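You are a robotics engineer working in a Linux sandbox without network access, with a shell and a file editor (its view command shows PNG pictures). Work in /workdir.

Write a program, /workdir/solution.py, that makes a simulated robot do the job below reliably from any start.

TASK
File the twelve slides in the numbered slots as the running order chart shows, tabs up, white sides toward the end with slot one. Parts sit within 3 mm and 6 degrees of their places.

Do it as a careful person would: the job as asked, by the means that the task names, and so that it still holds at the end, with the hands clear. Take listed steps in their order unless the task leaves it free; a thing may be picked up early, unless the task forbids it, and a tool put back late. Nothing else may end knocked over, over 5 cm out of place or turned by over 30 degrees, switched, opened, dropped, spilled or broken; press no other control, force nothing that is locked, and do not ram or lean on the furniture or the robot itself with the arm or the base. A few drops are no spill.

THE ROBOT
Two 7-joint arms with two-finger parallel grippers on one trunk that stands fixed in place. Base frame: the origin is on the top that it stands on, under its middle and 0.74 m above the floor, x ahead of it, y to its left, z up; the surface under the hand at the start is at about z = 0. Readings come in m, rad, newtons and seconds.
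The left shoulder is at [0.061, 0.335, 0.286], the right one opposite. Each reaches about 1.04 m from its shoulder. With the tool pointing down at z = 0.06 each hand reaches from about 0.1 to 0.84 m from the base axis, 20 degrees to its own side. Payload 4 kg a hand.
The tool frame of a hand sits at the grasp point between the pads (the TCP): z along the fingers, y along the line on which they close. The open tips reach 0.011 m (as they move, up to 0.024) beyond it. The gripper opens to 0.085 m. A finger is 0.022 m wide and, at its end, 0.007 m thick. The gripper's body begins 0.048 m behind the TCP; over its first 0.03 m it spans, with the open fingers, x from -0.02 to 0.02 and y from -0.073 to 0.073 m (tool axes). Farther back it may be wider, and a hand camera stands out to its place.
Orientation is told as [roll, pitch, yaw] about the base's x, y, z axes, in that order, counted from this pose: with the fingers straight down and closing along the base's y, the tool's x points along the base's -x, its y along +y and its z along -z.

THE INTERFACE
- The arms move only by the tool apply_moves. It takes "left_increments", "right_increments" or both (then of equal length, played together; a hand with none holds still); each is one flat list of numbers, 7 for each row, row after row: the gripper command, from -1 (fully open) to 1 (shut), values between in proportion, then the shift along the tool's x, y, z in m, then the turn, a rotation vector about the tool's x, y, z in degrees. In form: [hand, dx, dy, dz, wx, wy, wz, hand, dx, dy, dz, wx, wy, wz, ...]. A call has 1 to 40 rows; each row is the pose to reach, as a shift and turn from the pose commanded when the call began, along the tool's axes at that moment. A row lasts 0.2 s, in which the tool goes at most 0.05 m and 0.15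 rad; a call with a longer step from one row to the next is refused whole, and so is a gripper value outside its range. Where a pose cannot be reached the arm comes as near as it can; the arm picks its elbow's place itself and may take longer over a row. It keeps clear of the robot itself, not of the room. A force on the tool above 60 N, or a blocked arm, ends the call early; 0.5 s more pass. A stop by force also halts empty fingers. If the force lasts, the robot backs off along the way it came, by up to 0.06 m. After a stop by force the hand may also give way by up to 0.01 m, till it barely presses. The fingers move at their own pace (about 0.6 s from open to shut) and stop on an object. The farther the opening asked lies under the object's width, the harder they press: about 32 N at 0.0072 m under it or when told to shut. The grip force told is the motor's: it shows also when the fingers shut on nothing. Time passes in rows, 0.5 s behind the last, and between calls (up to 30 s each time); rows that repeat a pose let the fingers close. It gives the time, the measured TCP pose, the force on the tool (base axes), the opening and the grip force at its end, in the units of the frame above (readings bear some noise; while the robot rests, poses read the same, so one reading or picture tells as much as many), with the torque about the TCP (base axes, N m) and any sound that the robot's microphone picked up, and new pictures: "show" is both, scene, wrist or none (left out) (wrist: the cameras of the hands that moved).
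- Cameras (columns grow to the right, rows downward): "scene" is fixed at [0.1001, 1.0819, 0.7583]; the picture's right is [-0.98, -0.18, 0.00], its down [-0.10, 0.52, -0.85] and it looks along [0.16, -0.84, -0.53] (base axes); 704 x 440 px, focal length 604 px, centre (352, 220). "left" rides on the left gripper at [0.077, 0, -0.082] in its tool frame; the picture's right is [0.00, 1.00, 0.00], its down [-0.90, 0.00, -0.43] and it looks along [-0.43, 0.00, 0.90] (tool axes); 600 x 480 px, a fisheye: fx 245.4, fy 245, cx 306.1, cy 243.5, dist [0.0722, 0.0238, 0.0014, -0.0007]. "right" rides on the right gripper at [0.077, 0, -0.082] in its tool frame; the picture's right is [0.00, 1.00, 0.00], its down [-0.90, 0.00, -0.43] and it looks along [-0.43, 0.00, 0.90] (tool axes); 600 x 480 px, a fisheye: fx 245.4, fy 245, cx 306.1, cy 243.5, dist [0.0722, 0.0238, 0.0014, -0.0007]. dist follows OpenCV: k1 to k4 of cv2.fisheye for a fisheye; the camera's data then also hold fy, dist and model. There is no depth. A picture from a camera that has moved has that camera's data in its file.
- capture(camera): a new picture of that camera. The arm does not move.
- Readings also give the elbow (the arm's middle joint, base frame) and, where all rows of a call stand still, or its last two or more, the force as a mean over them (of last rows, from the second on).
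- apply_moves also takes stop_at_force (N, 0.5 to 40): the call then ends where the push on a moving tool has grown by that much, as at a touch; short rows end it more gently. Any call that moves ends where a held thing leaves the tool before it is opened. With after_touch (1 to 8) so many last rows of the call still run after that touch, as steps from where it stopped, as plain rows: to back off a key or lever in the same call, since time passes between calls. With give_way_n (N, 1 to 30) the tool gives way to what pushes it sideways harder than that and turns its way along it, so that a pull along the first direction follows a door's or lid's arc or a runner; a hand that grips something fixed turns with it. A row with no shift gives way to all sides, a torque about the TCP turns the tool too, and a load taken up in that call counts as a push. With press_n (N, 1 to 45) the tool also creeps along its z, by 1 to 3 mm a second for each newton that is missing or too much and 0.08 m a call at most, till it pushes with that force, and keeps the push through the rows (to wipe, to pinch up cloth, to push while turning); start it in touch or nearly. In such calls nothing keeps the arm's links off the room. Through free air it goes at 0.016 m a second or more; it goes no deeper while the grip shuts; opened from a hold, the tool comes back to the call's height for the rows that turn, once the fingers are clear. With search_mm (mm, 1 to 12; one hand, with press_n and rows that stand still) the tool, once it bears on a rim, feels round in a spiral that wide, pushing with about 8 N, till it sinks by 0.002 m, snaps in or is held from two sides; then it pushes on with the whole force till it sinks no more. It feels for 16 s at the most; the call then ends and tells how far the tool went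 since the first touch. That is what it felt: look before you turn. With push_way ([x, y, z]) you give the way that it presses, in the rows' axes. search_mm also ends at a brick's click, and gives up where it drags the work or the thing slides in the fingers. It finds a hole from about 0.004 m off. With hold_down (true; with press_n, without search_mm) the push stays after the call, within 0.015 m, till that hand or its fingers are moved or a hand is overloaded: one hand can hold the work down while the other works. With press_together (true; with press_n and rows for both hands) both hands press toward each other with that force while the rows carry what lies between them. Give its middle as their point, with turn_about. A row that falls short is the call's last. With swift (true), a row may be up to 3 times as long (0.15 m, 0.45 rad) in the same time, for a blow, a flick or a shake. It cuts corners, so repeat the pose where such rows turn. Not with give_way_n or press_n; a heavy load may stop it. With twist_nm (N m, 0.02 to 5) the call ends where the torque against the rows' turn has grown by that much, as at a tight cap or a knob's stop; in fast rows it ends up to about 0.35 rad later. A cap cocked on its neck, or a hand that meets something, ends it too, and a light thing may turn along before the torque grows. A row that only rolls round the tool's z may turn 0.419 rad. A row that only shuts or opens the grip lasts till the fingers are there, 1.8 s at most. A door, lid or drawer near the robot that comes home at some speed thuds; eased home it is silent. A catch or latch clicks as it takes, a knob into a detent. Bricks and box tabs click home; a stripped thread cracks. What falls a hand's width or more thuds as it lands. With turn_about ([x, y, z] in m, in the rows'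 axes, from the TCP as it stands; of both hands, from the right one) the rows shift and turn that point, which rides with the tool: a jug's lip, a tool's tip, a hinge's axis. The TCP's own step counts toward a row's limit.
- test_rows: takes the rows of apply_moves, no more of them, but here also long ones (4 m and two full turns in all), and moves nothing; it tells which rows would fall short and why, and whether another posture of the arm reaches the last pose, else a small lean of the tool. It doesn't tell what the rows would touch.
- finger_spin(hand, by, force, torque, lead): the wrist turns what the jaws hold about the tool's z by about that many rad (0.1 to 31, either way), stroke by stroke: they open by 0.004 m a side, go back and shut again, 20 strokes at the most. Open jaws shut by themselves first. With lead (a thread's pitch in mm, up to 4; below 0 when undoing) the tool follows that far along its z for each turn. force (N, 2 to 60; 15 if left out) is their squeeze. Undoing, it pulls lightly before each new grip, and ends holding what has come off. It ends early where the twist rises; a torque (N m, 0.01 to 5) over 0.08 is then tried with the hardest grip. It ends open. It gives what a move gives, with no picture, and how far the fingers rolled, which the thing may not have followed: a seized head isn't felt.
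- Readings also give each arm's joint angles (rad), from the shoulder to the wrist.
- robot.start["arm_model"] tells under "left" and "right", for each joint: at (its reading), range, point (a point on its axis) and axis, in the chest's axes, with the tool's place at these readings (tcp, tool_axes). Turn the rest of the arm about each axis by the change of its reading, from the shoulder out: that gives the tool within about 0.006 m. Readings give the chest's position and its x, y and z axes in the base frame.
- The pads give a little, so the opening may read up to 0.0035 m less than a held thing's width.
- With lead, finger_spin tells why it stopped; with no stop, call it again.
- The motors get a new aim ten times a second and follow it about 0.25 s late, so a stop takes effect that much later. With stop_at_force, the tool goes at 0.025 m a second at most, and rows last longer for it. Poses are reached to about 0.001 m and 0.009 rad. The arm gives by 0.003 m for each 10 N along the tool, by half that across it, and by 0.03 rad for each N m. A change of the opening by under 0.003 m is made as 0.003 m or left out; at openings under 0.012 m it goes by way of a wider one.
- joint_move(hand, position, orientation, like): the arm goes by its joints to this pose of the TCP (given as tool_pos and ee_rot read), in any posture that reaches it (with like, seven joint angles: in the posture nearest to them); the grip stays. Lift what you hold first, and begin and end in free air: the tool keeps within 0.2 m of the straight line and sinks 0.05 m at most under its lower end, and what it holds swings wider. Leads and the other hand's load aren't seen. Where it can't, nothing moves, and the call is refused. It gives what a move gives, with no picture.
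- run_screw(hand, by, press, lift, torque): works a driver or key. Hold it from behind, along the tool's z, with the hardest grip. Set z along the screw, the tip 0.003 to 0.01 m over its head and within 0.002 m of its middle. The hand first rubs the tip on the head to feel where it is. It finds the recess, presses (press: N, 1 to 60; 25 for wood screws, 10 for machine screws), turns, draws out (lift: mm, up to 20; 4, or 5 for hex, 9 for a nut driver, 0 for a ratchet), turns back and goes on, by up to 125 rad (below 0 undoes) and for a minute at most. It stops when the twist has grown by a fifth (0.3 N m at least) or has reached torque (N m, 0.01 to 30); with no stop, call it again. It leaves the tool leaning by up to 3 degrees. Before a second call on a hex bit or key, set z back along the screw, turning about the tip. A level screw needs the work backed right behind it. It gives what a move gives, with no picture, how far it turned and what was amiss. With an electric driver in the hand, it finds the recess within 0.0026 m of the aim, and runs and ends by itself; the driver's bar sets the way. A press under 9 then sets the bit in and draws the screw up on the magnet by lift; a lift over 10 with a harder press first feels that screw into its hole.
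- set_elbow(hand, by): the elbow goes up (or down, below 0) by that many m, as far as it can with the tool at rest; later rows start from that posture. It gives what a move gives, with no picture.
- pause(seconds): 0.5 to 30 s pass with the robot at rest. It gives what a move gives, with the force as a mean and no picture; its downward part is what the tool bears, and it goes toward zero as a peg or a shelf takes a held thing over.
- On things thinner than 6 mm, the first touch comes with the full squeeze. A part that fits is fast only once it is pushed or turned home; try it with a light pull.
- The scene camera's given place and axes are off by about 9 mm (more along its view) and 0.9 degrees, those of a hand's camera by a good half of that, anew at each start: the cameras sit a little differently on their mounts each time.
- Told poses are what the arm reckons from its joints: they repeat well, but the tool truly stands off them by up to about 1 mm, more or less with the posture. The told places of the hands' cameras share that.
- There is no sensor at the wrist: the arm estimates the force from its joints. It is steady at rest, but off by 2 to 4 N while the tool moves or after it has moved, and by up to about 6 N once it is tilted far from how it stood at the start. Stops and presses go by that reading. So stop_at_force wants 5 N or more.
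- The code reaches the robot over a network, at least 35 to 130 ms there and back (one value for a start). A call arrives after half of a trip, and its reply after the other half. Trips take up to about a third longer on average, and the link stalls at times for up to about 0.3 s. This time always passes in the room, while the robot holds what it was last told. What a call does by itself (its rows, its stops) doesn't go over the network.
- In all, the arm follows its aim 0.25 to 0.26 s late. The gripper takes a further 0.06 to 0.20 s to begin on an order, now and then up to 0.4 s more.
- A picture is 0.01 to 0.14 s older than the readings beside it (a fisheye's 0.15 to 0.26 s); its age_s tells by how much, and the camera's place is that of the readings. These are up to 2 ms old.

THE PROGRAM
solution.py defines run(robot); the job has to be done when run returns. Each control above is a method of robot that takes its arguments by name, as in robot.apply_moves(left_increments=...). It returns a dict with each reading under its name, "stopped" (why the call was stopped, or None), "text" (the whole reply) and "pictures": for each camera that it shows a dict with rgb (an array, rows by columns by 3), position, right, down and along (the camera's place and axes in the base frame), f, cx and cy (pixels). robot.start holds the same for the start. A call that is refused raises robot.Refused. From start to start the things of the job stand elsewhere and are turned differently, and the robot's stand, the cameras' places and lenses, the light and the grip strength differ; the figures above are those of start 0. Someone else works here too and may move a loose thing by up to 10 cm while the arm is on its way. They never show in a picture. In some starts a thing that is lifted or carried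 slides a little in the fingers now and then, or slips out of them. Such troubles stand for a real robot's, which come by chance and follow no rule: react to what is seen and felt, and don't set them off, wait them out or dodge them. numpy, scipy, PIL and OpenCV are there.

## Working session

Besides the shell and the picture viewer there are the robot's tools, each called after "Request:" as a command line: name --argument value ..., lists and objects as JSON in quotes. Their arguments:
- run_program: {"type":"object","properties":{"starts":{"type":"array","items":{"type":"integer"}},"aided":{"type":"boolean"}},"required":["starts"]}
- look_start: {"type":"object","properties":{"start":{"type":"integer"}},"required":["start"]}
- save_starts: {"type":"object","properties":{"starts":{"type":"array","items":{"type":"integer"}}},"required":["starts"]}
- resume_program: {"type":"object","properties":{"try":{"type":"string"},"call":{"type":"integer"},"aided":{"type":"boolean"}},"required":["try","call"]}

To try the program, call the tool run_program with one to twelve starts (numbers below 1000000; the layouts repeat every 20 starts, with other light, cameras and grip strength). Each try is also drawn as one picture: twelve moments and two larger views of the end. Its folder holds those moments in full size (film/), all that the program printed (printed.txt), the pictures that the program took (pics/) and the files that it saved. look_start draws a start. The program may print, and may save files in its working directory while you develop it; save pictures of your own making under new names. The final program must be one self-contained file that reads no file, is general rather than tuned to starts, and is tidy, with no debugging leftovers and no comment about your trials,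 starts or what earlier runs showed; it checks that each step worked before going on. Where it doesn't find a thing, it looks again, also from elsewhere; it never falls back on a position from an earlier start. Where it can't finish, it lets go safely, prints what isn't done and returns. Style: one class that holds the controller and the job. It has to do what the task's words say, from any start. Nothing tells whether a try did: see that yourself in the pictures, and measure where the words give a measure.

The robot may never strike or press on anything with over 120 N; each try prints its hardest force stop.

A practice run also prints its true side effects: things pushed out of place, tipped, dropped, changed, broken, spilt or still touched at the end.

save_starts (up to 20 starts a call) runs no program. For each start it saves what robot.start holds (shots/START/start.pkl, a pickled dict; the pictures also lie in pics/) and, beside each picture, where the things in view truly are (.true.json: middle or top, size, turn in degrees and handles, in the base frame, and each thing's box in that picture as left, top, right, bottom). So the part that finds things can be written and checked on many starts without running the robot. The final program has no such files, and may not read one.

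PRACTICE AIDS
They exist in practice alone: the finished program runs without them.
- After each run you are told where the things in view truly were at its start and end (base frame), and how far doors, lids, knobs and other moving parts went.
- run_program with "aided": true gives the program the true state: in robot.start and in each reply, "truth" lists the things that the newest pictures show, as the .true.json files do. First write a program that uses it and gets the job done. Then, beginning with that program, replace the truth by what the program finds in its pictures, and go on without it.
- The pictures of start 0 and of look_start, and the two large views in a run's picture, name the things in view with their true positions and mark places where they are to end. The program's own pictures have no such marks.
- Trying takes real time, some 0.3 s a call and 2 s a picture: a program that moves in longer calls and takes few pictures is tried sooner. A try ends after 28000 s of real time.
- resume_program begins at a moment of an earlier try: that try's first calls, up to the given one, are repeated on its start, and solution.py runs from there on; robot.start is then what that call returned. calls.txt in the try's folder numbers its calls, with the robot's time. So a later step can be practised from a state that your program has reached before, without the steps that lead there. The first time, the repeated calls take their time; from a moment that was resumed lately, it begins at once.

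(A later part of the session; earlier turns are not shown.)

View /workdir/pics/m_left0.jpg

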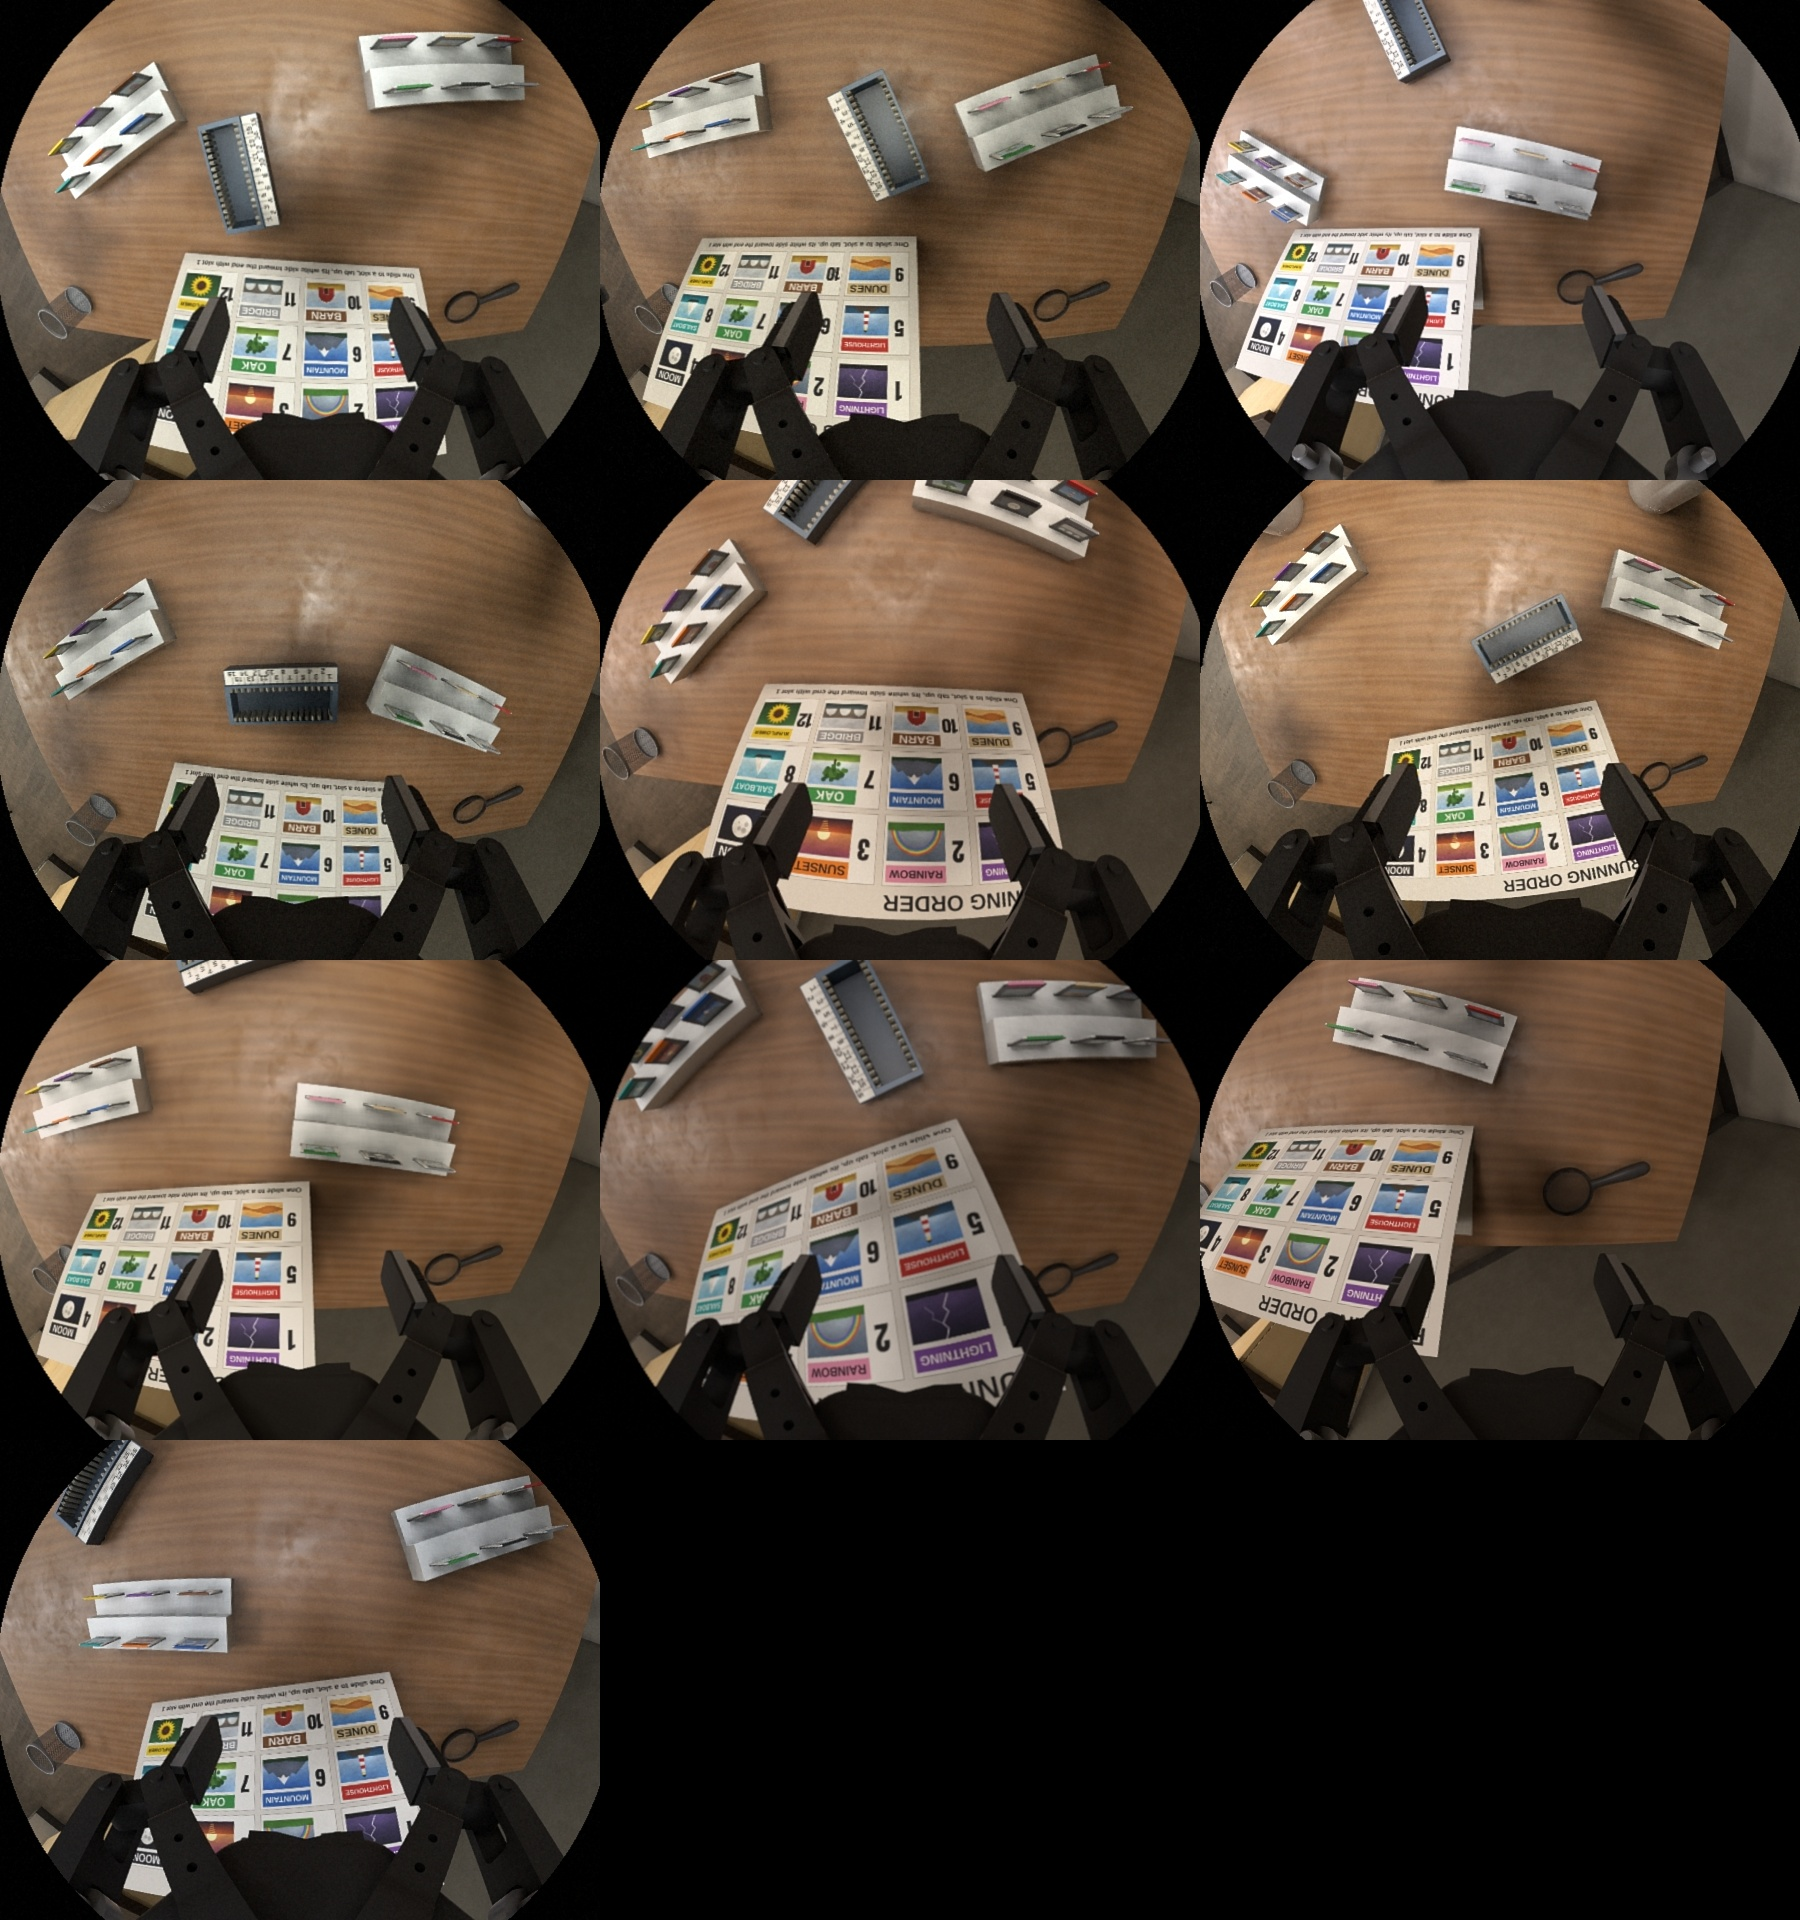

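```bash
cd /workdir; mkdir -p dev; cat > dev/base.py <<'E'
import numpy as np, pickle, json
from scipy.spatial.transform import Rotation as Rot
R0=np.diag([-1.,1.,-1.])
def Rz(a): return Rot.from_euler('z',a).as_matrix()
def Ry(a): return Rot.from_euler('y',a).as_matrix()
def Rx(a): return Rot.from_euler('x',a).as_matrix()
class B:
    def __init__(s,robot):
        s.r=robot; s.last=robot.start; s.grip={'left':-1,'right':-1}; s.log=[]
        s.truth={}; s.note(robot.start)
    def note(s,o):
        for t in o.get('truth',[]) or []:
            if isinstance(t,dict): s.truth[t['name']]=t
    def pose(s,h):
        return np.array(s.last[h+'_tool_pos']),Rot.from_euler('xyz',s.last[h+'_ee_rot']).as_matrix()@R0
    def go(s,h,p,R,grip=None,step=0.04,hold=1,**kw):
        if grip is not None: s.grip[h]=grip
        p0,R1=s.pose(h); d=R1.T@(np.array(p)-p0); w=Rot.from_matrix(R1.T@R).as_rotvec()
        n=int(max(1,np.ceil(np.linalg.norm(d)/step),np.ceil(np.linalg.norm(w)/0.14)))
        rows=[]
        for i in list(range(1,n+1))+[n]*hold: rows+=[s.grip[h],*(d*i/n),*np.degrees(w*i/n)]
        s.last=s.r.apply_moves(**{h+'_increments':[float(x) for x in rows]},**kw); s.note(s.last)
        p1,R2=s.pose(h)
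        print('go',h,np.round(p,4),'err',np.round((p1-p)*1000,1),np.round(np.degrees(Rot.from_matrix(R2@R.T).as_rotvec()),2),'q',s.last[h+'_joint angles'],'F',s.last[h+'_force'],'gap',s.last[h+'_finger_gap'],s.last[h+'_grip_force'],s.last['stopped'])
        return s.last
    def snap(s,h,tag=''):
        o=s.r.capture(camera=h); s.note(o)
        s.log.append(dict(tag=tag,h=h,pic=o['pictures'][h],read={k:v for k,v in s.last.items() if k not in('pictures',)},truth=o.get('truth')))
        return o
    def save(s): pickle.dump(s.log,open('log.pkl','wb'))
E
cat > dev/e1.py <<'E'
def run(robot):
    b=B(robot)
    print(type(robot.start['truth']), str(robot.start['truth'])[:600])
    f=np.array(b.truth['slide file']['centre']); y=np.radians(b.truth['slide file']['yaw'])
    h='left'
    R=Rz(y)@R0
    def over(c,R,z,off=0.04):
        p=np.array([c[0],c[1],z])-R[:,0]*off; return p
    b.go(h,over(f,R,0.15),R); o=b.snap(h); print(o.keys()); print(o['text'])
    b.go(h,over(f,R,0.06,0.06),R); b.snap(h)
    b.go(h,over(f,R,0.10,0.0),R); b.snap(h)
    b.go(h,over(f,R,0.12,0.0),R,grip=1); b.snap(h)
    R=Rz(y+np.pi/2)@R0
    b.go(h,over(f,R,0.10),R,grip=-1); b.snap(h)
    b.go(h,over(f,R,0.06,0.07),R); b.snap(h)
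    b.go(h,over(f,R,0.06,0.0),R); b.snap(h)
    b.go(h,over(f,R,0.15,0.0),R)
    c=np.array(b.truth['dunes slide']['centre']); y=np.radians(b.truth['dunes slide']['yaw'])+np.pi/2
    R=Rz(y)@R0
    b.go(h,over(c,R,0.15,0.0),R); b.snap(h)
    b.go(h,over(c,R,0.10,0.0),R); b.snap(h)
    b.go(h,over(c,R,0.075,0.0),R); b.snap(h)
    b.go(h,over(c,R,0.15,0.0),R)
    R=Rz(y+np.pi/2)@R0
    b.go(h,over(c,R,0.11,0.0),R); b.snap(h)
    R=Rz(y+np.pi*0.99)@R0
    b.go(h,over(c,R,0.12,-0.03),R); b.snap(h)
    b.go(h,over(c,R,0.10,-0.06),R); b.snap(h)
    b.save()
E
cat dev/base.py dev/e1.py > solution.py
```

```text
(no output)
```

Request:
run_program --starts '[1]' --aided true

```text
start 1: the program ran to its end; ended at 26 s after 28 calls; force stops 0; side effects: none; picture: runs/003_start1/film.png
truly, at the start (base frame, m): slide file middle [0.371, 0.091, 0.019], turned 23.0 degrees; lightning slide middle [0.273, -0.202, 0.031], turned -87.0 degrees; rainbow slide middle [0.323, 0.234, 0.031], turned -64.0 degrees; sunset slide middle [0.337, -0.199, 0.055], turned -87.0 degrees; moon slide middle [0.345, 0.336, 0.055], turned -64.0 degrees; lighthouse slide middle [0.252, 0.382, 0.031], turned -64.0 degrees; mountain slide middle [0.333, -0.117, 0.055], turned -87.0 degrees; oak slide middle [0.38, 0.262, 0.055], turned -64.0 degrees; sailboat slide middle [0.341, -0.281, 0.055], turned -87.0 degrees; dunes slide middle [0.287, 0.308, 0.031], turned -64.0 degrees; barn slide middle [0.269, -0.12, 0.031], turned -87.0 degrees; bridge slide middle [0.309, 0.41, 0.055], turned -64.0 degrees; sunflower slide middle [0.277, -0.284, 0.031], turned -87.0 degrees; running order chart middle [0.625, -0.066, 0.133], turned -90.0 degrees; viewing rack middle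 [0.305, -0.2, 0.02], turned -87.0 degrees; pen pot middle [0.69, -0.45, 0.049], turned -90.0 degrees
truly, at the end (base frame, m): slide file middle [0.371, 0.091, 0.019], turned 23.0 degrees; lightning slide middle [0.273, -0.202, 0.031], turned -87.0 degrees; rainbow slide middle [0.323, 0.234, 0.031], turned -64.0 degrees; sunset slide middle [0.337, -0.199, 0.055], turned -87.0 degrees; moon slide middle [0.345, 0.336, 0.055], turned -64.0 degrees; lighthouse slide middle [0.252, 0.382, 0.031], turned -64.0 degrees; mountain slide middle [0.333, -0.117, 0.055], turned -87.0 degrees; oak slide middle [0.38, 0.262, 0.055], turned -64.0 degrees; sailboat slide middle [0.341, -0.281, 0.055], turned -87.0 degrees; dunes slide middle [0.287, 0.308, 0.031], turned -64.0 degrees; barn slide middle [0.269, -0.12, 0.031], turned -87.0 degrees; bridge slide middle [0.309, 0.41, 0.055], turned -64.0 degrees; sunflower slide middle [0.277, -0.284, 0.031], turned -87.0 degrees; viewing rack middle [0.316, 0.322, 0.02], turned -64.0 degrees; running order chart middle [0.625, -0.066, 0.133], turned -90.0 degrees; viewing rack middle [0.305, -0.2, 0.02], turned -87.0 degrees
moon slide', 'cen
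go left [0.4078 0.1066 0.15  ] err [ 0.1 -0.  -0.4] [0.06 0.15 0.32] q [0.246, 0.483, -0.452, 1.845, 0.267, 0.876, 1.911] F [-0.4, 1.3, 0.3] gap 0.0851 0.1 None
dict_keys(['stopped', 'text', 'taken', 'truth', 'pictures'])
taken
go left [0.4262 0.1144 0.06  ] err [-0. -0.  0.] [-0.05 -0.02 -0.2 ] q [0.271, 0.663, -0.374, 1.902, 0.38, 0.646, 1.864] F [-0.2, 0.8, -0.1] gap 0.0851 0.1 None
go left [0.371 0.091 0.1  ] err [-0.1 -0.4 -0.1] [-0.11 -0.17 -0.31] q [0.367, 0.529, -0.394, 1.977, 0.311, 0.689, 1.791] F [-0.3, 2.0, 0.0] gap 0.0851 0.0 None
go left [0.371 0.091 0.12 ] err [0.1 0.5 0.8] [-0.11 -0.04  0.2 ] q [0.346, 0.49, -0.419, 1.953, 0.283, 0.752, 1.808] F [-0.8, 1.2, -0.7] gap 0.0 27.0 None
go left [0.3554 0.1278 0.1   ] err [ 0.  -0.2 -0.6] [ 0.15 -0.06  0.27] q [0.599, 0.438, 0.0, 2.096, 0.003, 0.609, 0.564] F [-0.1, 1.0, -0.3] gap 0.0851 0.0 None
go left [0.3436 0.1554 0.06  ] err [ 0.1 -0.2  0.5] [ 0.26 -0.02 -0.3 ] q [0.545, 0.499, -0.007, 2.208, 0.014, 0.436, 0.611] F [-0.8, 1.4, -0.6] gap 0.0851 0.1 None
go left [0.371 0.091 0.06 ] err [0.5 0.1 0. ] [-0.07  0.16  0.16] q [0.665, 0.578, 0.023, 2.019, -0.03, 0.546, 0.546] F [-0.7, 2.1, -1.1] gap 0.0851 0.1 None
go left [0.371 0.091 0.15 ] err [0.5 0.6 0.8] [-0.15  0.06  0.16] q [0.661, 0.394, 0.017, 1.927, -0.014, 0.82, 0.531] F [-0.6, 1.5, -0.5] gap 0.0851 0.0 None
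go left [0.287 0.308 0.15 ] err [ 0.1  0.2 -1. ] [ 0.02 -0.31 -0.27] q [-0.278, 0.094, -0.394, 2.388, 0.061, 0.663, 2.529] F [-0.5, 0.4, -0.4] gap 0.0851 0.0 None
go left [0.287 0.308 0.1  ] err [-0.1 -0.3 -0.1] [-0.07  0.41 -0.22] q [-0.202, 0.26, -0.347, 2.464, 0.199, 0.449, 2.377] F [-1.0, 1.5, -0.4] gap 0.0851 0.1 None
go left [0.287 0.308 0.075] err [-0.2 -0.2  0.5] [ 0.02 -0.31  0.18] q [-0.12, 0.339, -0.265, 2.51, 0.295, 0.311, 2.272] F [0.5, 2.3, -0.6] gap 0.0851 0.0 None
go left [0.287 0.308 0.15 ] err [ 0.4  0.5 -0.2] [0.05 0.15 0.41] q [-0.319, 0.099, -0.438, 2.377, 0.07, 0.677, 2.51] F [-0.3, 1.9, -1.5] gap 0.0851 0.0 None
go left [0.287 0.308 0.11 ] err [ 0.  -0.2 -0.5] [-0.2   0.16 -0.43] q [-0.047, 0.208, -0.154, 2.457, 0.059, 0.482, 0.967] F [-0.4, 1.0, -1.3] gap 0.0851 0.0 None
go left [0.3144 0.3203 0.12  ] err [-0.1  0.4  0.1] [-0.06 -0.15  0.01] q [0.199, 0.209, 0.195, 2.382, -0.079, 0.553, -0.361] F [-0.4, 1.1, -0.7] gap 0.0851 0.0 None
go left [0.3417 0.3326 0.1   ] err [0.4 0.1 0.1] [-0.1  -0.05  0.01] q [0.134, 0.316, 0.183, 2.33, -0.12, 0.503, -0.276] F [-0.8, 1.1, -0.5] gap 0.0851 0.0 None
```

```bash
cd /workdir; ls runs/003_start1 runs/003_start1/pics; head -c 900 runs/003_start1/printed.txt; cat runs/003_start1/calls.txt | head -8 | cut -c1-200
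cat > dev/mont.py <<'E'
import sys,cv2,numpy as np
def mont(ims,cols,out,scale=1):
    ims=[cv2.resize(i,None,fx=scale,fy=scale,interpolation=cv2.INTER_CUBIC if scale>1 else cv2.INTER_AREA) for i in ims]
    H=max(i.shape[0] for i in ims);W=max(i.shape[1] for i in ims)
    ims=[cv2.copyMakeBorder(i,0,H-i.shape[0],0,W-i.shape[1],cv2.BORDER_CONSTANT) for i in ims]
    while len(ims)%cols: ims.append(ims[0]*0)
    cv2.imwrite(out,np.vstack([np.hstack(ims[i:i+cols]) for i in range(0,len(ims),cols)]))
E
python3 -c "
import sys;sys.path.insert(0,'dev')
from mont import *
import pickle
L=pickle.load(open('runs/003_start1/log.pkl','rb'))
ims=[l['pic']['rgb'][...,::-1] for l in L]
mont(ims[1:7],3,'pics/a.jpg');mont(ims[7:],3,'pics/b.jpg')
"
```

```text
runs/003_start1:
calls.txt
film
film.png
log.pkl
pics
printed.txt
solution.py

runs/003_start1/pics:
000_left.json
000_left.png
000_right.json
000_right.png
000_scene.json
000_scene.png
002_left.json
002_left.png
004_left.json
004_left.png
006_left.json
006_left.png
009_left.json
009_left.png
011_left.json
011_left.png
013_left.json
013_left.png
016_left.json
016_left.png
019_left.json
019_left.png
022_left.json
022_left.png
024_left.json
024_left.png
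028_left.json
028_left.png
030_left.json
030_left.png
032_left.json
032_left.png
<class 'list'> [{'name': 'slide file', 'centre': [0.371, 0.091, 0.019], 'size': [0.16, 0.082, 0.038], 'yaw': 23.0, 'tilt': 0, 'foot_top_z': [0.0, 0.038]}, {'name': 'lightning slide', 'centre': [0.273, -0.202, 0.031], 'size': [0.05, 0.003, 0.05], 'yaw': -87.0, 'tilt': 0, 'foot_top_z': [0.006, 0.056]}, {'name': 'rainbow slide', 'centre': [0.323, 0.234, 0.031], 'size': [0.05, 0.003, 0.05], 'yaw': -64.0, 'tilt': 0, 'foot_top_z': [0.006, 0.056]}, {'name': 'sunset slide', 'centre': [0.337, -0.199, 0.055], 'size': [0.05, 0.003, 0.05], 'yaw': -87.0, 'tilt': 0, 'foot_top_z': [0.03, 0.08]}, {'name': 'moon slide', 'cen
go left [0.4078 0.1066 0.15  ] err [ 0.1 -0.  -0.4] [0.06 0.15 0.32] q [0.246, 0.483, -0.452, 1.845, 0.267, 0.876, 1.911] F [-0.4, 1.3, 0.3] gap 0.0851 0.1 None
dict_keys(['stopped', 'text', 'taken', 'truth', 'pictures'])
taken
go left [0.4262 0.1144 0.06  ] err [-0. -0.  0.] [-0.05 1 1.6 s apply_moves
2 1.7 s capture
3 3.0 s apply_moves
4 3.1 s capture
5 4.3 s apply_moves
6 4.3 s capture
7 5.3 s apply_moves
8 5.4 s capture
```

View /workdir/pics/a.jpg

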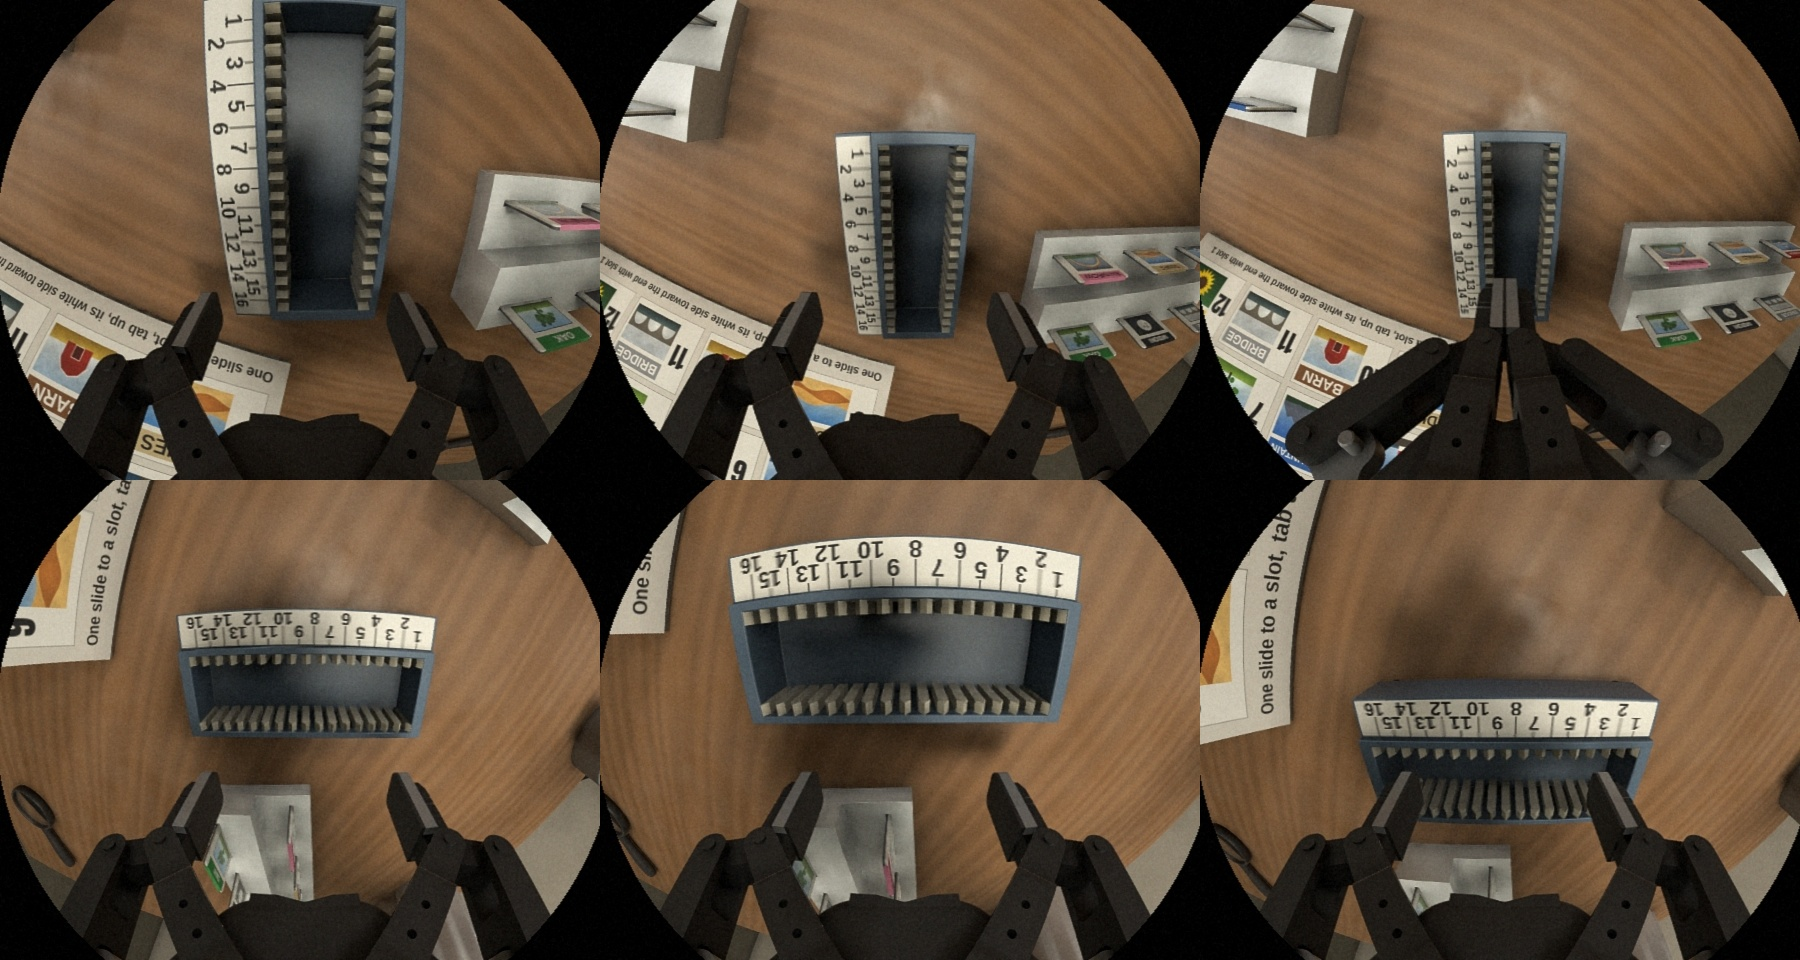

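View /workdir/pics/b.jpg

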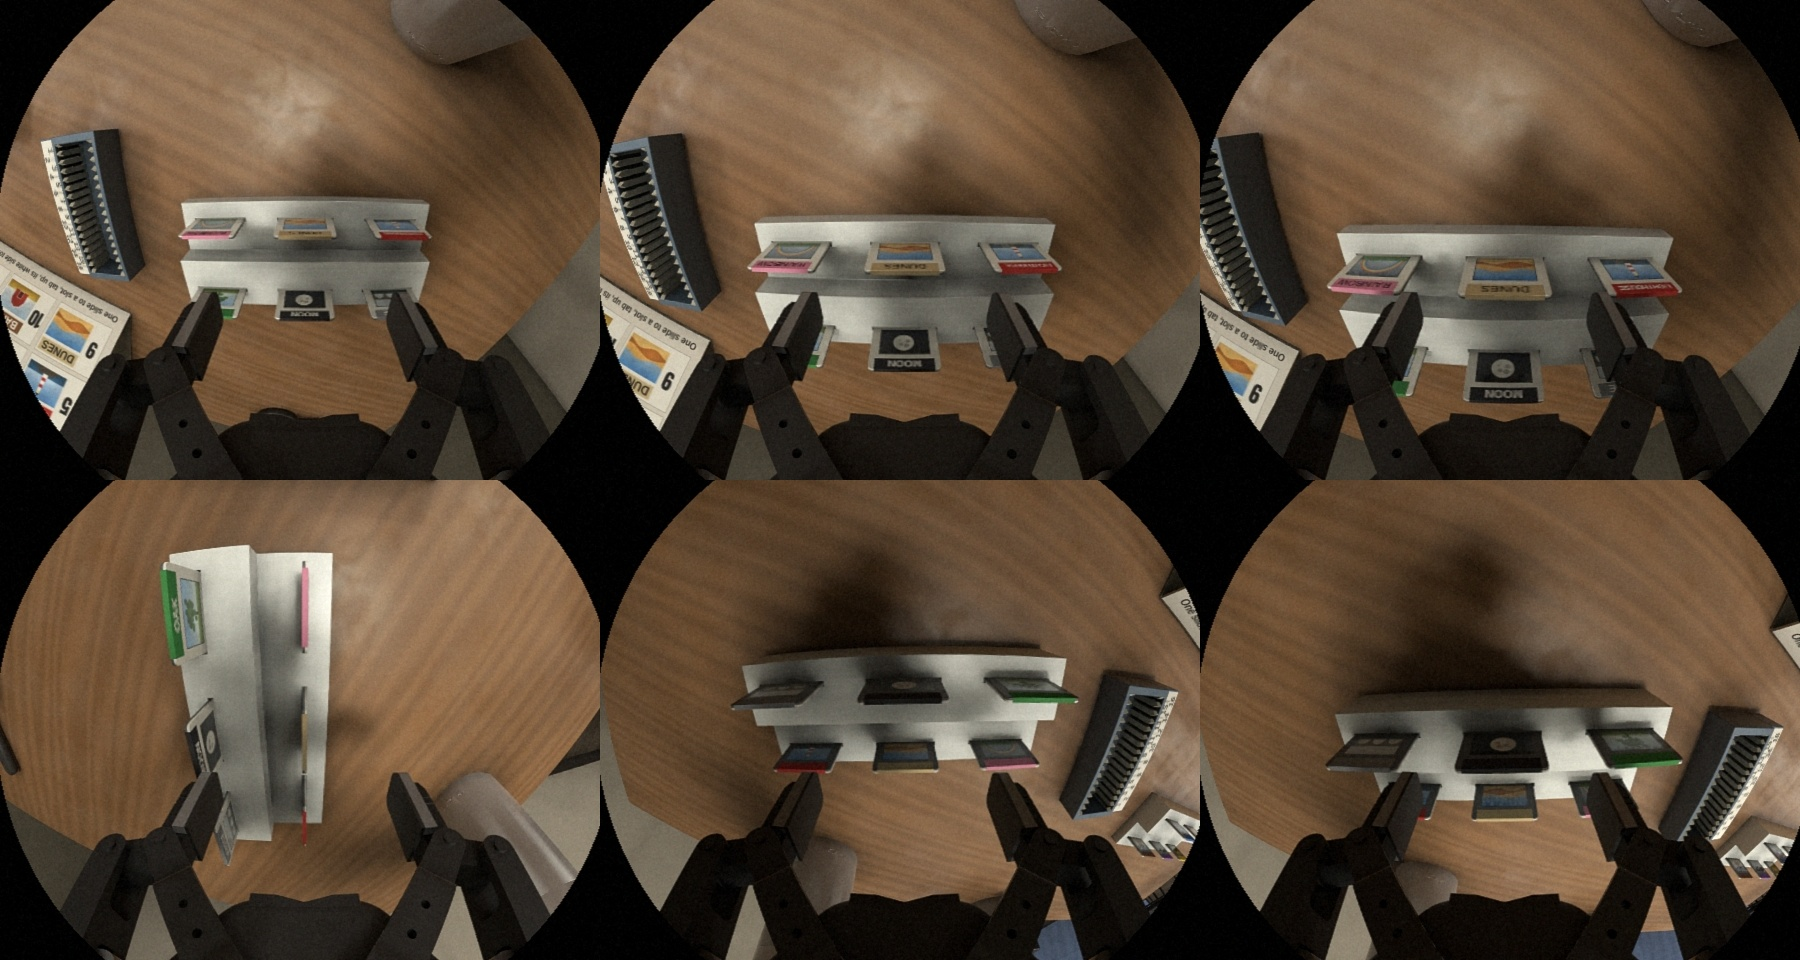

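```bash
cd /workdir; cat > dev/geo.py <<'E'
import numpy as np, cv2, pickle
from scipy.spatial.transform import Rotation as Rot
def Rz(a): return Rot.from_euler('z',a).as_matrix()
def camR(p): 
    M=np.array([p['right'],p['down'],p['along']]).T
    u,_,v=np.linalg.svd(M); return u@v
def proj(p,X,cal=None):
    R=camR(p); c=np.array(p['position'])
    if cal is not None:
        c=c+R@cal[:3]; R=R@Rot.from_rotvec(cal[3:6]).as_matrix()
    Y=(X-c)@R
    if 'dist' in p:
        r=np.hypot(Y[...,0],Y[...,1]); th=np.arctan2(r,Y[...,2]); k=p['dist']; t2=th*th
        d=th*(1+t2*(k[0]+t2*(k[1]+t2*(k[2]+t2*k[3]))))/np.maximum(r,1e-9)
        return np.stack([p['f']*d*Y[...,0]+p['cx'],p['fy']*d*Y[...,1]+p['cy']],-1)
    return np.stack([p['f']*Y[...,0]/Y[...,2]+p['cx'],p['f']*Y[...,1]/Y[...,2]+p['cy']],-1)
def ortho(p,o,u,v,ur,vr,res,cal=None):
    a=np.arange(ur[0],ur[1]+1e-9,res); b=np.arange(vr[0],vr[1]+1e-9,res)
    X=o+a[None,:,None]*u+b[:,None,None]*v
    uv=proj(p,X,cal).astype(np.float32)
    return cv2.remap(p['rgb'],uv[...,0],uv[...,1],cv2.INTER_CUBIC)
E
cat > dev/t1.py <<'E'
from geo import *; from mont import *
L=pickle.load(open('../runs/003_start1/log.pkl','rb'))
R=Rz(np.radians(23))
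ims=[]
for i in [1,2,5,6]:
    im=ortho(L[i]['pic'],np.array([.371,.091,.038]),R[:,0],-R[:,1],(-.09,.09),(-.05,.05),.0002)[...,::-1].copy()
    im=np.clip(im*1.3,0,255).astype(np.uint8)
    for x in range(0,901,50): cv2.line(im,(x,0),(x,8),(0,0,255),1)
    for y in range(0,501,50): cv2.line(im,(0,y),(8,y),(0,0,255),1)
    ims.append(im)
mont(ims,2,'../pics/a.jpg')
E
cd dev; python3 t1.py
```

```text
(no output)
```

View /workdir/pics/a.jpg

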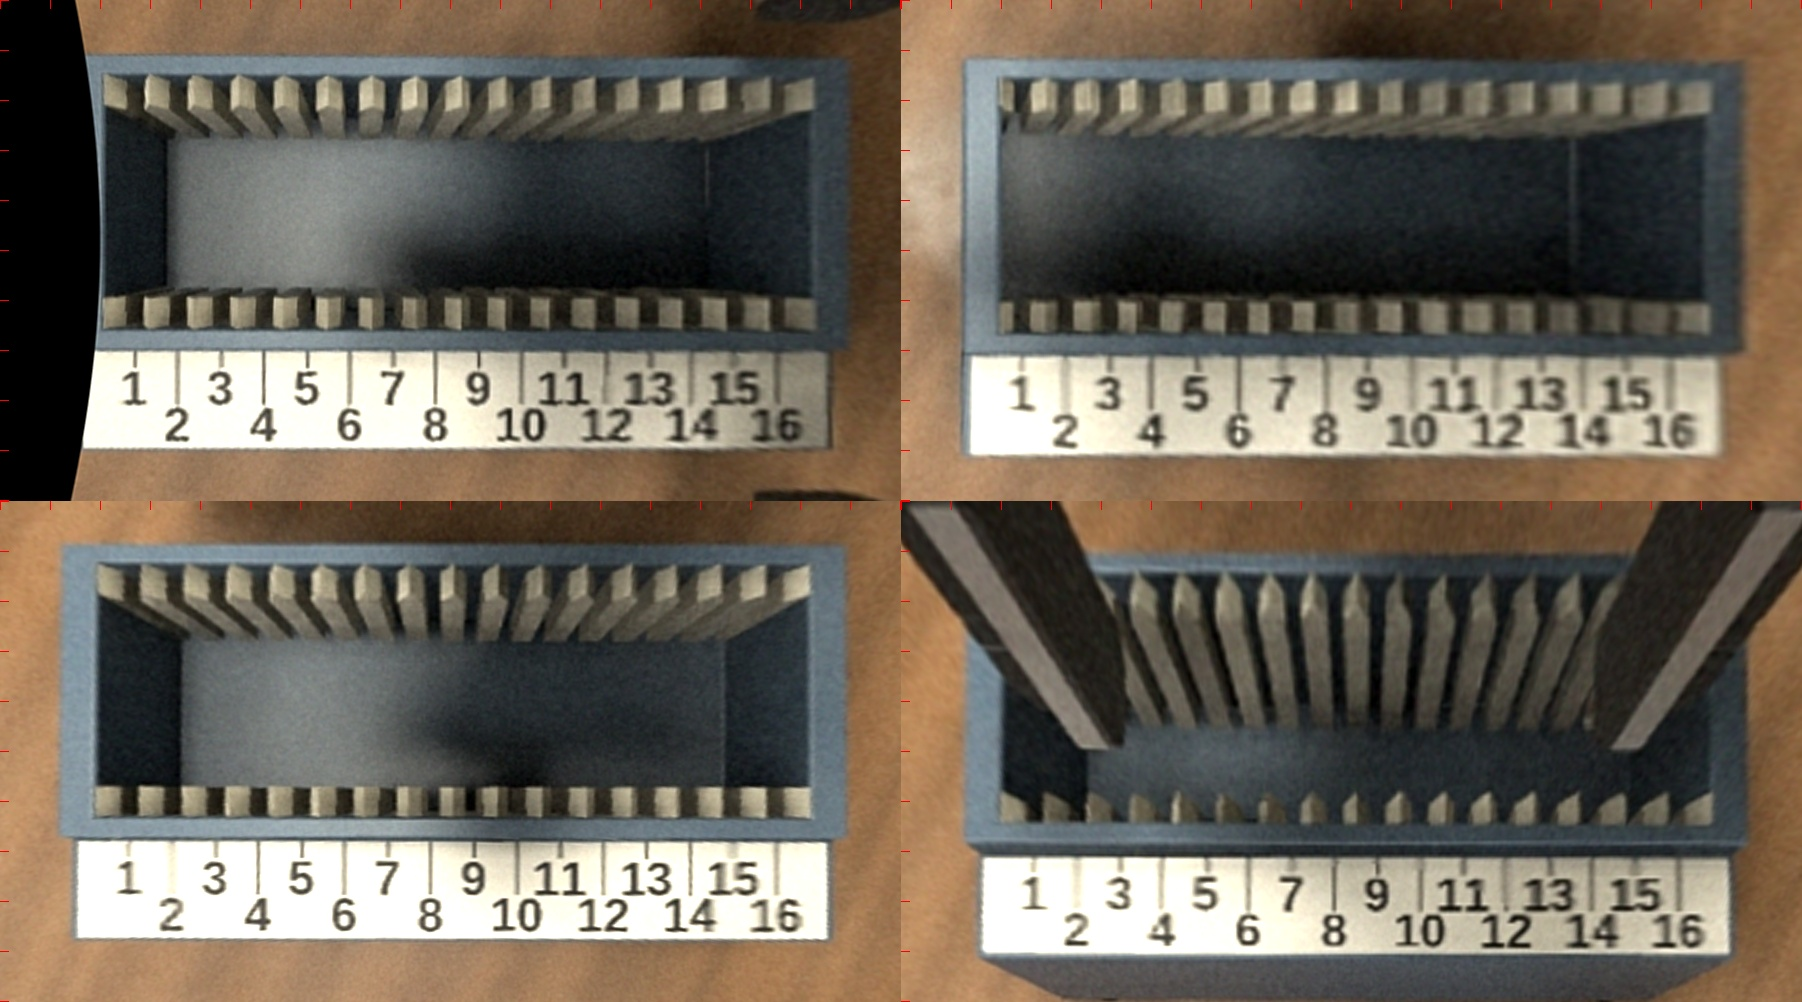

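```bash
cd /workdir/dev; cat > lay.py <<'E'
import json,numpy as np
ORDER='lightning rainbow sunset moon lighthouse mountain oak sailboat dunes barn bridge sunflower'.split()
def layout(s):
    T={}
    for c in ['scene','left','right']:
        for t in json.load(open(f'/workdir/shots/{s%20}/pics/000_{c}.true.json'))['things']: T[t['name']]=t
    return T
E
cat > t2.py <<'E'
from lay import *
S={'L':np.array([.06,.33,.286]),'R':np.array([.06,-.33,.286])}
for s in range(20):
    T=layout(s); f=T['slide file']; a=np.radians(f['yaw']); ex=np.array([np.cos(a),np.sin(a),0]); ey=np.array([-np.sin(a),np.cos(a),0])
    out=[]
    for k,n in enumerate(ORDER):
        t=T[n+' slide']; b=np.radians(t['yaw']); nn=np.array([np.sin(b),-np.cos(b),0])
        p=np.array(t['centre'])+[0,0,.035]; q=np.array([*f['centre'][:2],0.065])+ex*(k-7.5)*.009+ey*.011
        r=''
        for h in 'LR':
            best=None
            for th in sorted(range(-45,46,1),key=abs):
                c,sn=np.cos(np.radians(th)),np.sin(np.radians(th))
                d=[np.linalg.norm(x+[0,0,dz]+.3095*(np.array([0,0,c])+sn*m)-S[h]) for x,m in((p,nn),(q,-ex)) for dz in (0,.06)]
                if min(d)>.258 and max(d)<.71: best=th;break
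            r+=f'{h}{best if best is not None else "--"}'
        out.append(r)
    print(s,f['centre'][:2],f['yaw'],' '.join(out))
E
python3 t2.py
```

```text
0 [0.421, 0.01] -170.0 L0R0 L-7R0 L0R0 L-1R0 L-18R12 L0R0 L0R0 L0R0 L-16R0 L0R0 L-3R25 L0R0
1 [0.371, 0.091] 23.0 L0R0 L0R0 L0R0 L0R9 L-9R13 L0R0 L0R0 L0R0 L-4R0 L0R0 L0R26 L0R-4
2 [0.163, 0.189] 22.0 L35R0 L--R1 L40R0 L-41R-- L-39R-- L--R0 L-34R15 L--R0 L-30R-- L-27R0 L-25R-- L-23R0
3 [0.406, -0.073] -89.0 L--R-4 L0R0 L--R0 L0R0 L0R8 L0R0 L0R0 L--R0 L0R0 L0R-9 L0R21 L--R0
4 [0.179, 0.011] -40.0 L0R0 L-18R0 L0R0 L-9R0 L-25R0 L0R0 L-2R0 L--R0 L-25R0 L0R0 L-10R0 L-14R0
5 [0.337, 0.117] 119.0 L0R-23 L-19R0 L0R-8 L-1R-- L-6R-- L0R-6 L-4R0 L--R-3 L-16R-- L0R-22 L0R-- L--R-18
6 [0.145, 0.055] 104.0 L0R0 L0R0 L0R0 L0R1 L0R-- L0R0 L0R0 L6R0 L0R0 L0R0 L0R-- L0R0
7 [0.291, 0.055] 25.0 L0R-10 L-9R0 L0R0 L-1R3 L-16R25 L0R0 L0R0 L0R0 L-15R0 L0R-5 L-1R37 L0R-9
8 [0.064, 0.151] 81.0 L0R-8 L2R0 L3R0 L5R0 L--R-- L9R0 L10R0 L12R-8 L--R0 L16R0 L18R-- L20R-24
9 [0.224, -0.23] 137.0 L0R10 L0R12 L0R14 L0R16 L-14R18 L0R20 L0R22 L1R24 L-10R26 L0R28 L0R31 L0R-43
10 [0.212, 0.001] 19.0 L0R-5 L-6R0 L0R0 L0R0 L0R-- L0R0 L0R0 L--R0 L-6R0 L0R-11 L0R-- L--R0
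11 [0.206, -0.095] -30.0 L0R0 L0R0 L12R0 L0R0 L-22R0 L0R0 L0R0 L28R0 L0R0 L0R0 L-5R0 L16R-3
12 [0.416, -0.011] 34.0 L0R0 L-1R0 L5R0 L-1R7 L-22R7 L0R0 L0R0 L18R0 L-16R0 L0R0 L-7R20 L5R0
13 [0.232, 0.003] 99.0 L0R-12 L0R0 L9R0 L0R9 L0R-- L0R0 L0R0 L25R-2 L0R0 L0R-1 L0R-- L13R-17
14 [0.179, -0.009] -75.0 L0R0 L-6R0 L0R0 L0R26 L-11R37 L0R0 L0R10 L0R0 L-11R14 L0R0 L0R-- L0R0
15 [0.261, 0.053] 101.0 L0R-15 L0R0 L0R0 L0R0 L-6R28 L0R0 L0R0 L0R-13 L-6R0 L0R0 L0R39 L0R-30
16 [0.292, -0.009] -1.0 L0R0 L0R0 L0R0 L0R0 L0R12 L0R0 L0R0 L14R0 L0R0 L0R0 L0R24 L0R0
17 [0.397, 0.005] -28.0 L20R0 L0R0 L31R0 L0R0 L-14R0 L0R0 L0R0 L--R0 L-6R0 L0R0 L0R0 L--R0
18 [0.217, -0.029] 75.0 L--R-25 L0R0 L--R-9 L0R0 L0R0 L0R-10 L0R0 L--R-1 L0R0 L0R-26 L0R0 L--R-17
19 [0.273, 0.044] 75.0 L0R-16 L-15R0 L0R-1 L-10R0 L-28R1 L0R0 L0R0 L0R-2 L-26R0 L0R-8 L-12R15 L0R-17
```

```bash
cd /workdir; cat > dev/e2.py <<'E'
def run(robot):
    b=B(robot)
    f=np.array(b.truth['slide file']['centre']); y=np.radians(b.truth['slide file']['yaw'])
    def view(h,c,yaw,tilt,roll,dist):
        R=Rz(yaw)@Ry(tilt)@Rx(roll)@R0
        al=R@np.array([-0.43,0,0.903]); cam=np.array(c)-al*dist
        p=cam-R@np.array([0.077,0,-0.082])
        p0,R1=b.pose(h)
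        b.go(h,p,R); b.snap(h,'view')
    d=np.radians
    top=f+[0,0,0.019]
    for h,other in (('left','right'),('right','left')):
        sg=1 if h=='left' else -1
        b.go(other,[0.36,-sg*0.40,0.25],Rz(d(90))@R0)
        b.go(h,[0.3,sg*0.1,0.25],Rz(d(20))@R0)
        for yaw,tilt,roll,dist in [(10,0,0,.25),(10,0,0,.16),(50,15,0,.17),(95,0,15,.17),(95,0,-15,.22),(140,10,0,.17),(185,0,0,.16),(230,10,0,.2),(275,0,0,.16),(275,10,0,.3)]:
            view(h,top,d(yaw),d(tilt),d(roll),dist)
        b.go(h,[0.33,sg*0.2,0.25],Rz(d(180))@R0)
        n='dunes slide' if h=='left' else 'lightning slide'; m='moon slide' if h=='left' else 'sunset slide'
        c=(np.array(b.truth[n]['centre'])+b.truth[m]['centre'])/2; ry=b.truth[n]['yaw']+90
        for yaw,tilt,roll,dist in [(180,10,0,.2),(135,10,0,.2),(90,10,0,.22),(45,10,0,.2),(0,10,0,.25),(0,0,0,.17)]:
            view(h,c,d(ry+yaw),d(tilt),d(roll),dist)
        b.go(h,[0.36,sg*0.3,0.25],Rz(d(90))@R0)
    h='left'; b.go('right',[0.36,-0.40,0.25],Rz(d(90))@R0)
    b.go(h,[0.47,0.05,0.2],Rz(d(90))@R0)
    for g in (-1,-0.5,-0.3,-0.18,0,1):
        b.go(h,[0.47,0.05,0.032],Rz(d(90))@R0,grip=g,hold=4); b.snap(h,'gap')
        b.go(h,[0.47,0.05,0.005],Rz(d(90))@R0,step=0.002,stop_at_force=6); print(b.last['text'][-300:] if g==-1 else '')
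        print('TOUCH',g,b.last[h+'_tool_pos'],b.last[h+'_finger_gap'],b.last[h+'_force'])
        b.go(h,[0.47,0.05,0.035],Rz(d(90))@R0)
    b.go(h,[0.47,0.05,0.2],Rz(d(90))@R0,grip=-0.5)
    t=b.truth['oak slide']; c=np.array(t['centre']); R=Rz(d(t['yaw']+90))@R0
    p=c+[0,0,0.025-0.012+0.0205]-R[:,0]*0.006
    b.go(h,p+[0,0,0.1],R); b.go(h,p+[0,0,0.025],R); b.snap(h,'pre')
    b.go(h,p,R,step=0.005,stop_at_force=6); b.snap(h,'at')
    b.go(h,p,R,grip=0,hold=3); b.snap(h,'grip')
    b.go(h,p+[0,0,0.02],R,step=0.005); b.go(h,p+[0,0,0.08],R); b.snap(h,'held')
    print(b.truth['oak slide'])
    R=Rz(y)@R0
    q=f+Rz(y)@np.array([-1.5*.009,0.011,0]); q[2]=0.038+0.005+0.038+0.0205; q=q-R[:,0]*0.006
    b.go(h,q+[0,0,0.05],R);b.go(h,q,R); b.snap(h,'over')
    b.go(h,q-[0,0,0.045],R,step=0.003,stop_at_force=5); b.snap(h,'in'); print(b.last['text'])
    b.go(h,b.pose(h)[0],R,grip=-0.4,hold=3); b.snap(h,'open')
    b.go(h,q,R);b.snap(h,'up'); print(b.truth['oak slide'],b.truth['slide file'])
    b.save()
E
cat dev/base.py dev/e2.py > solution.py
```

```text
(no output)
```

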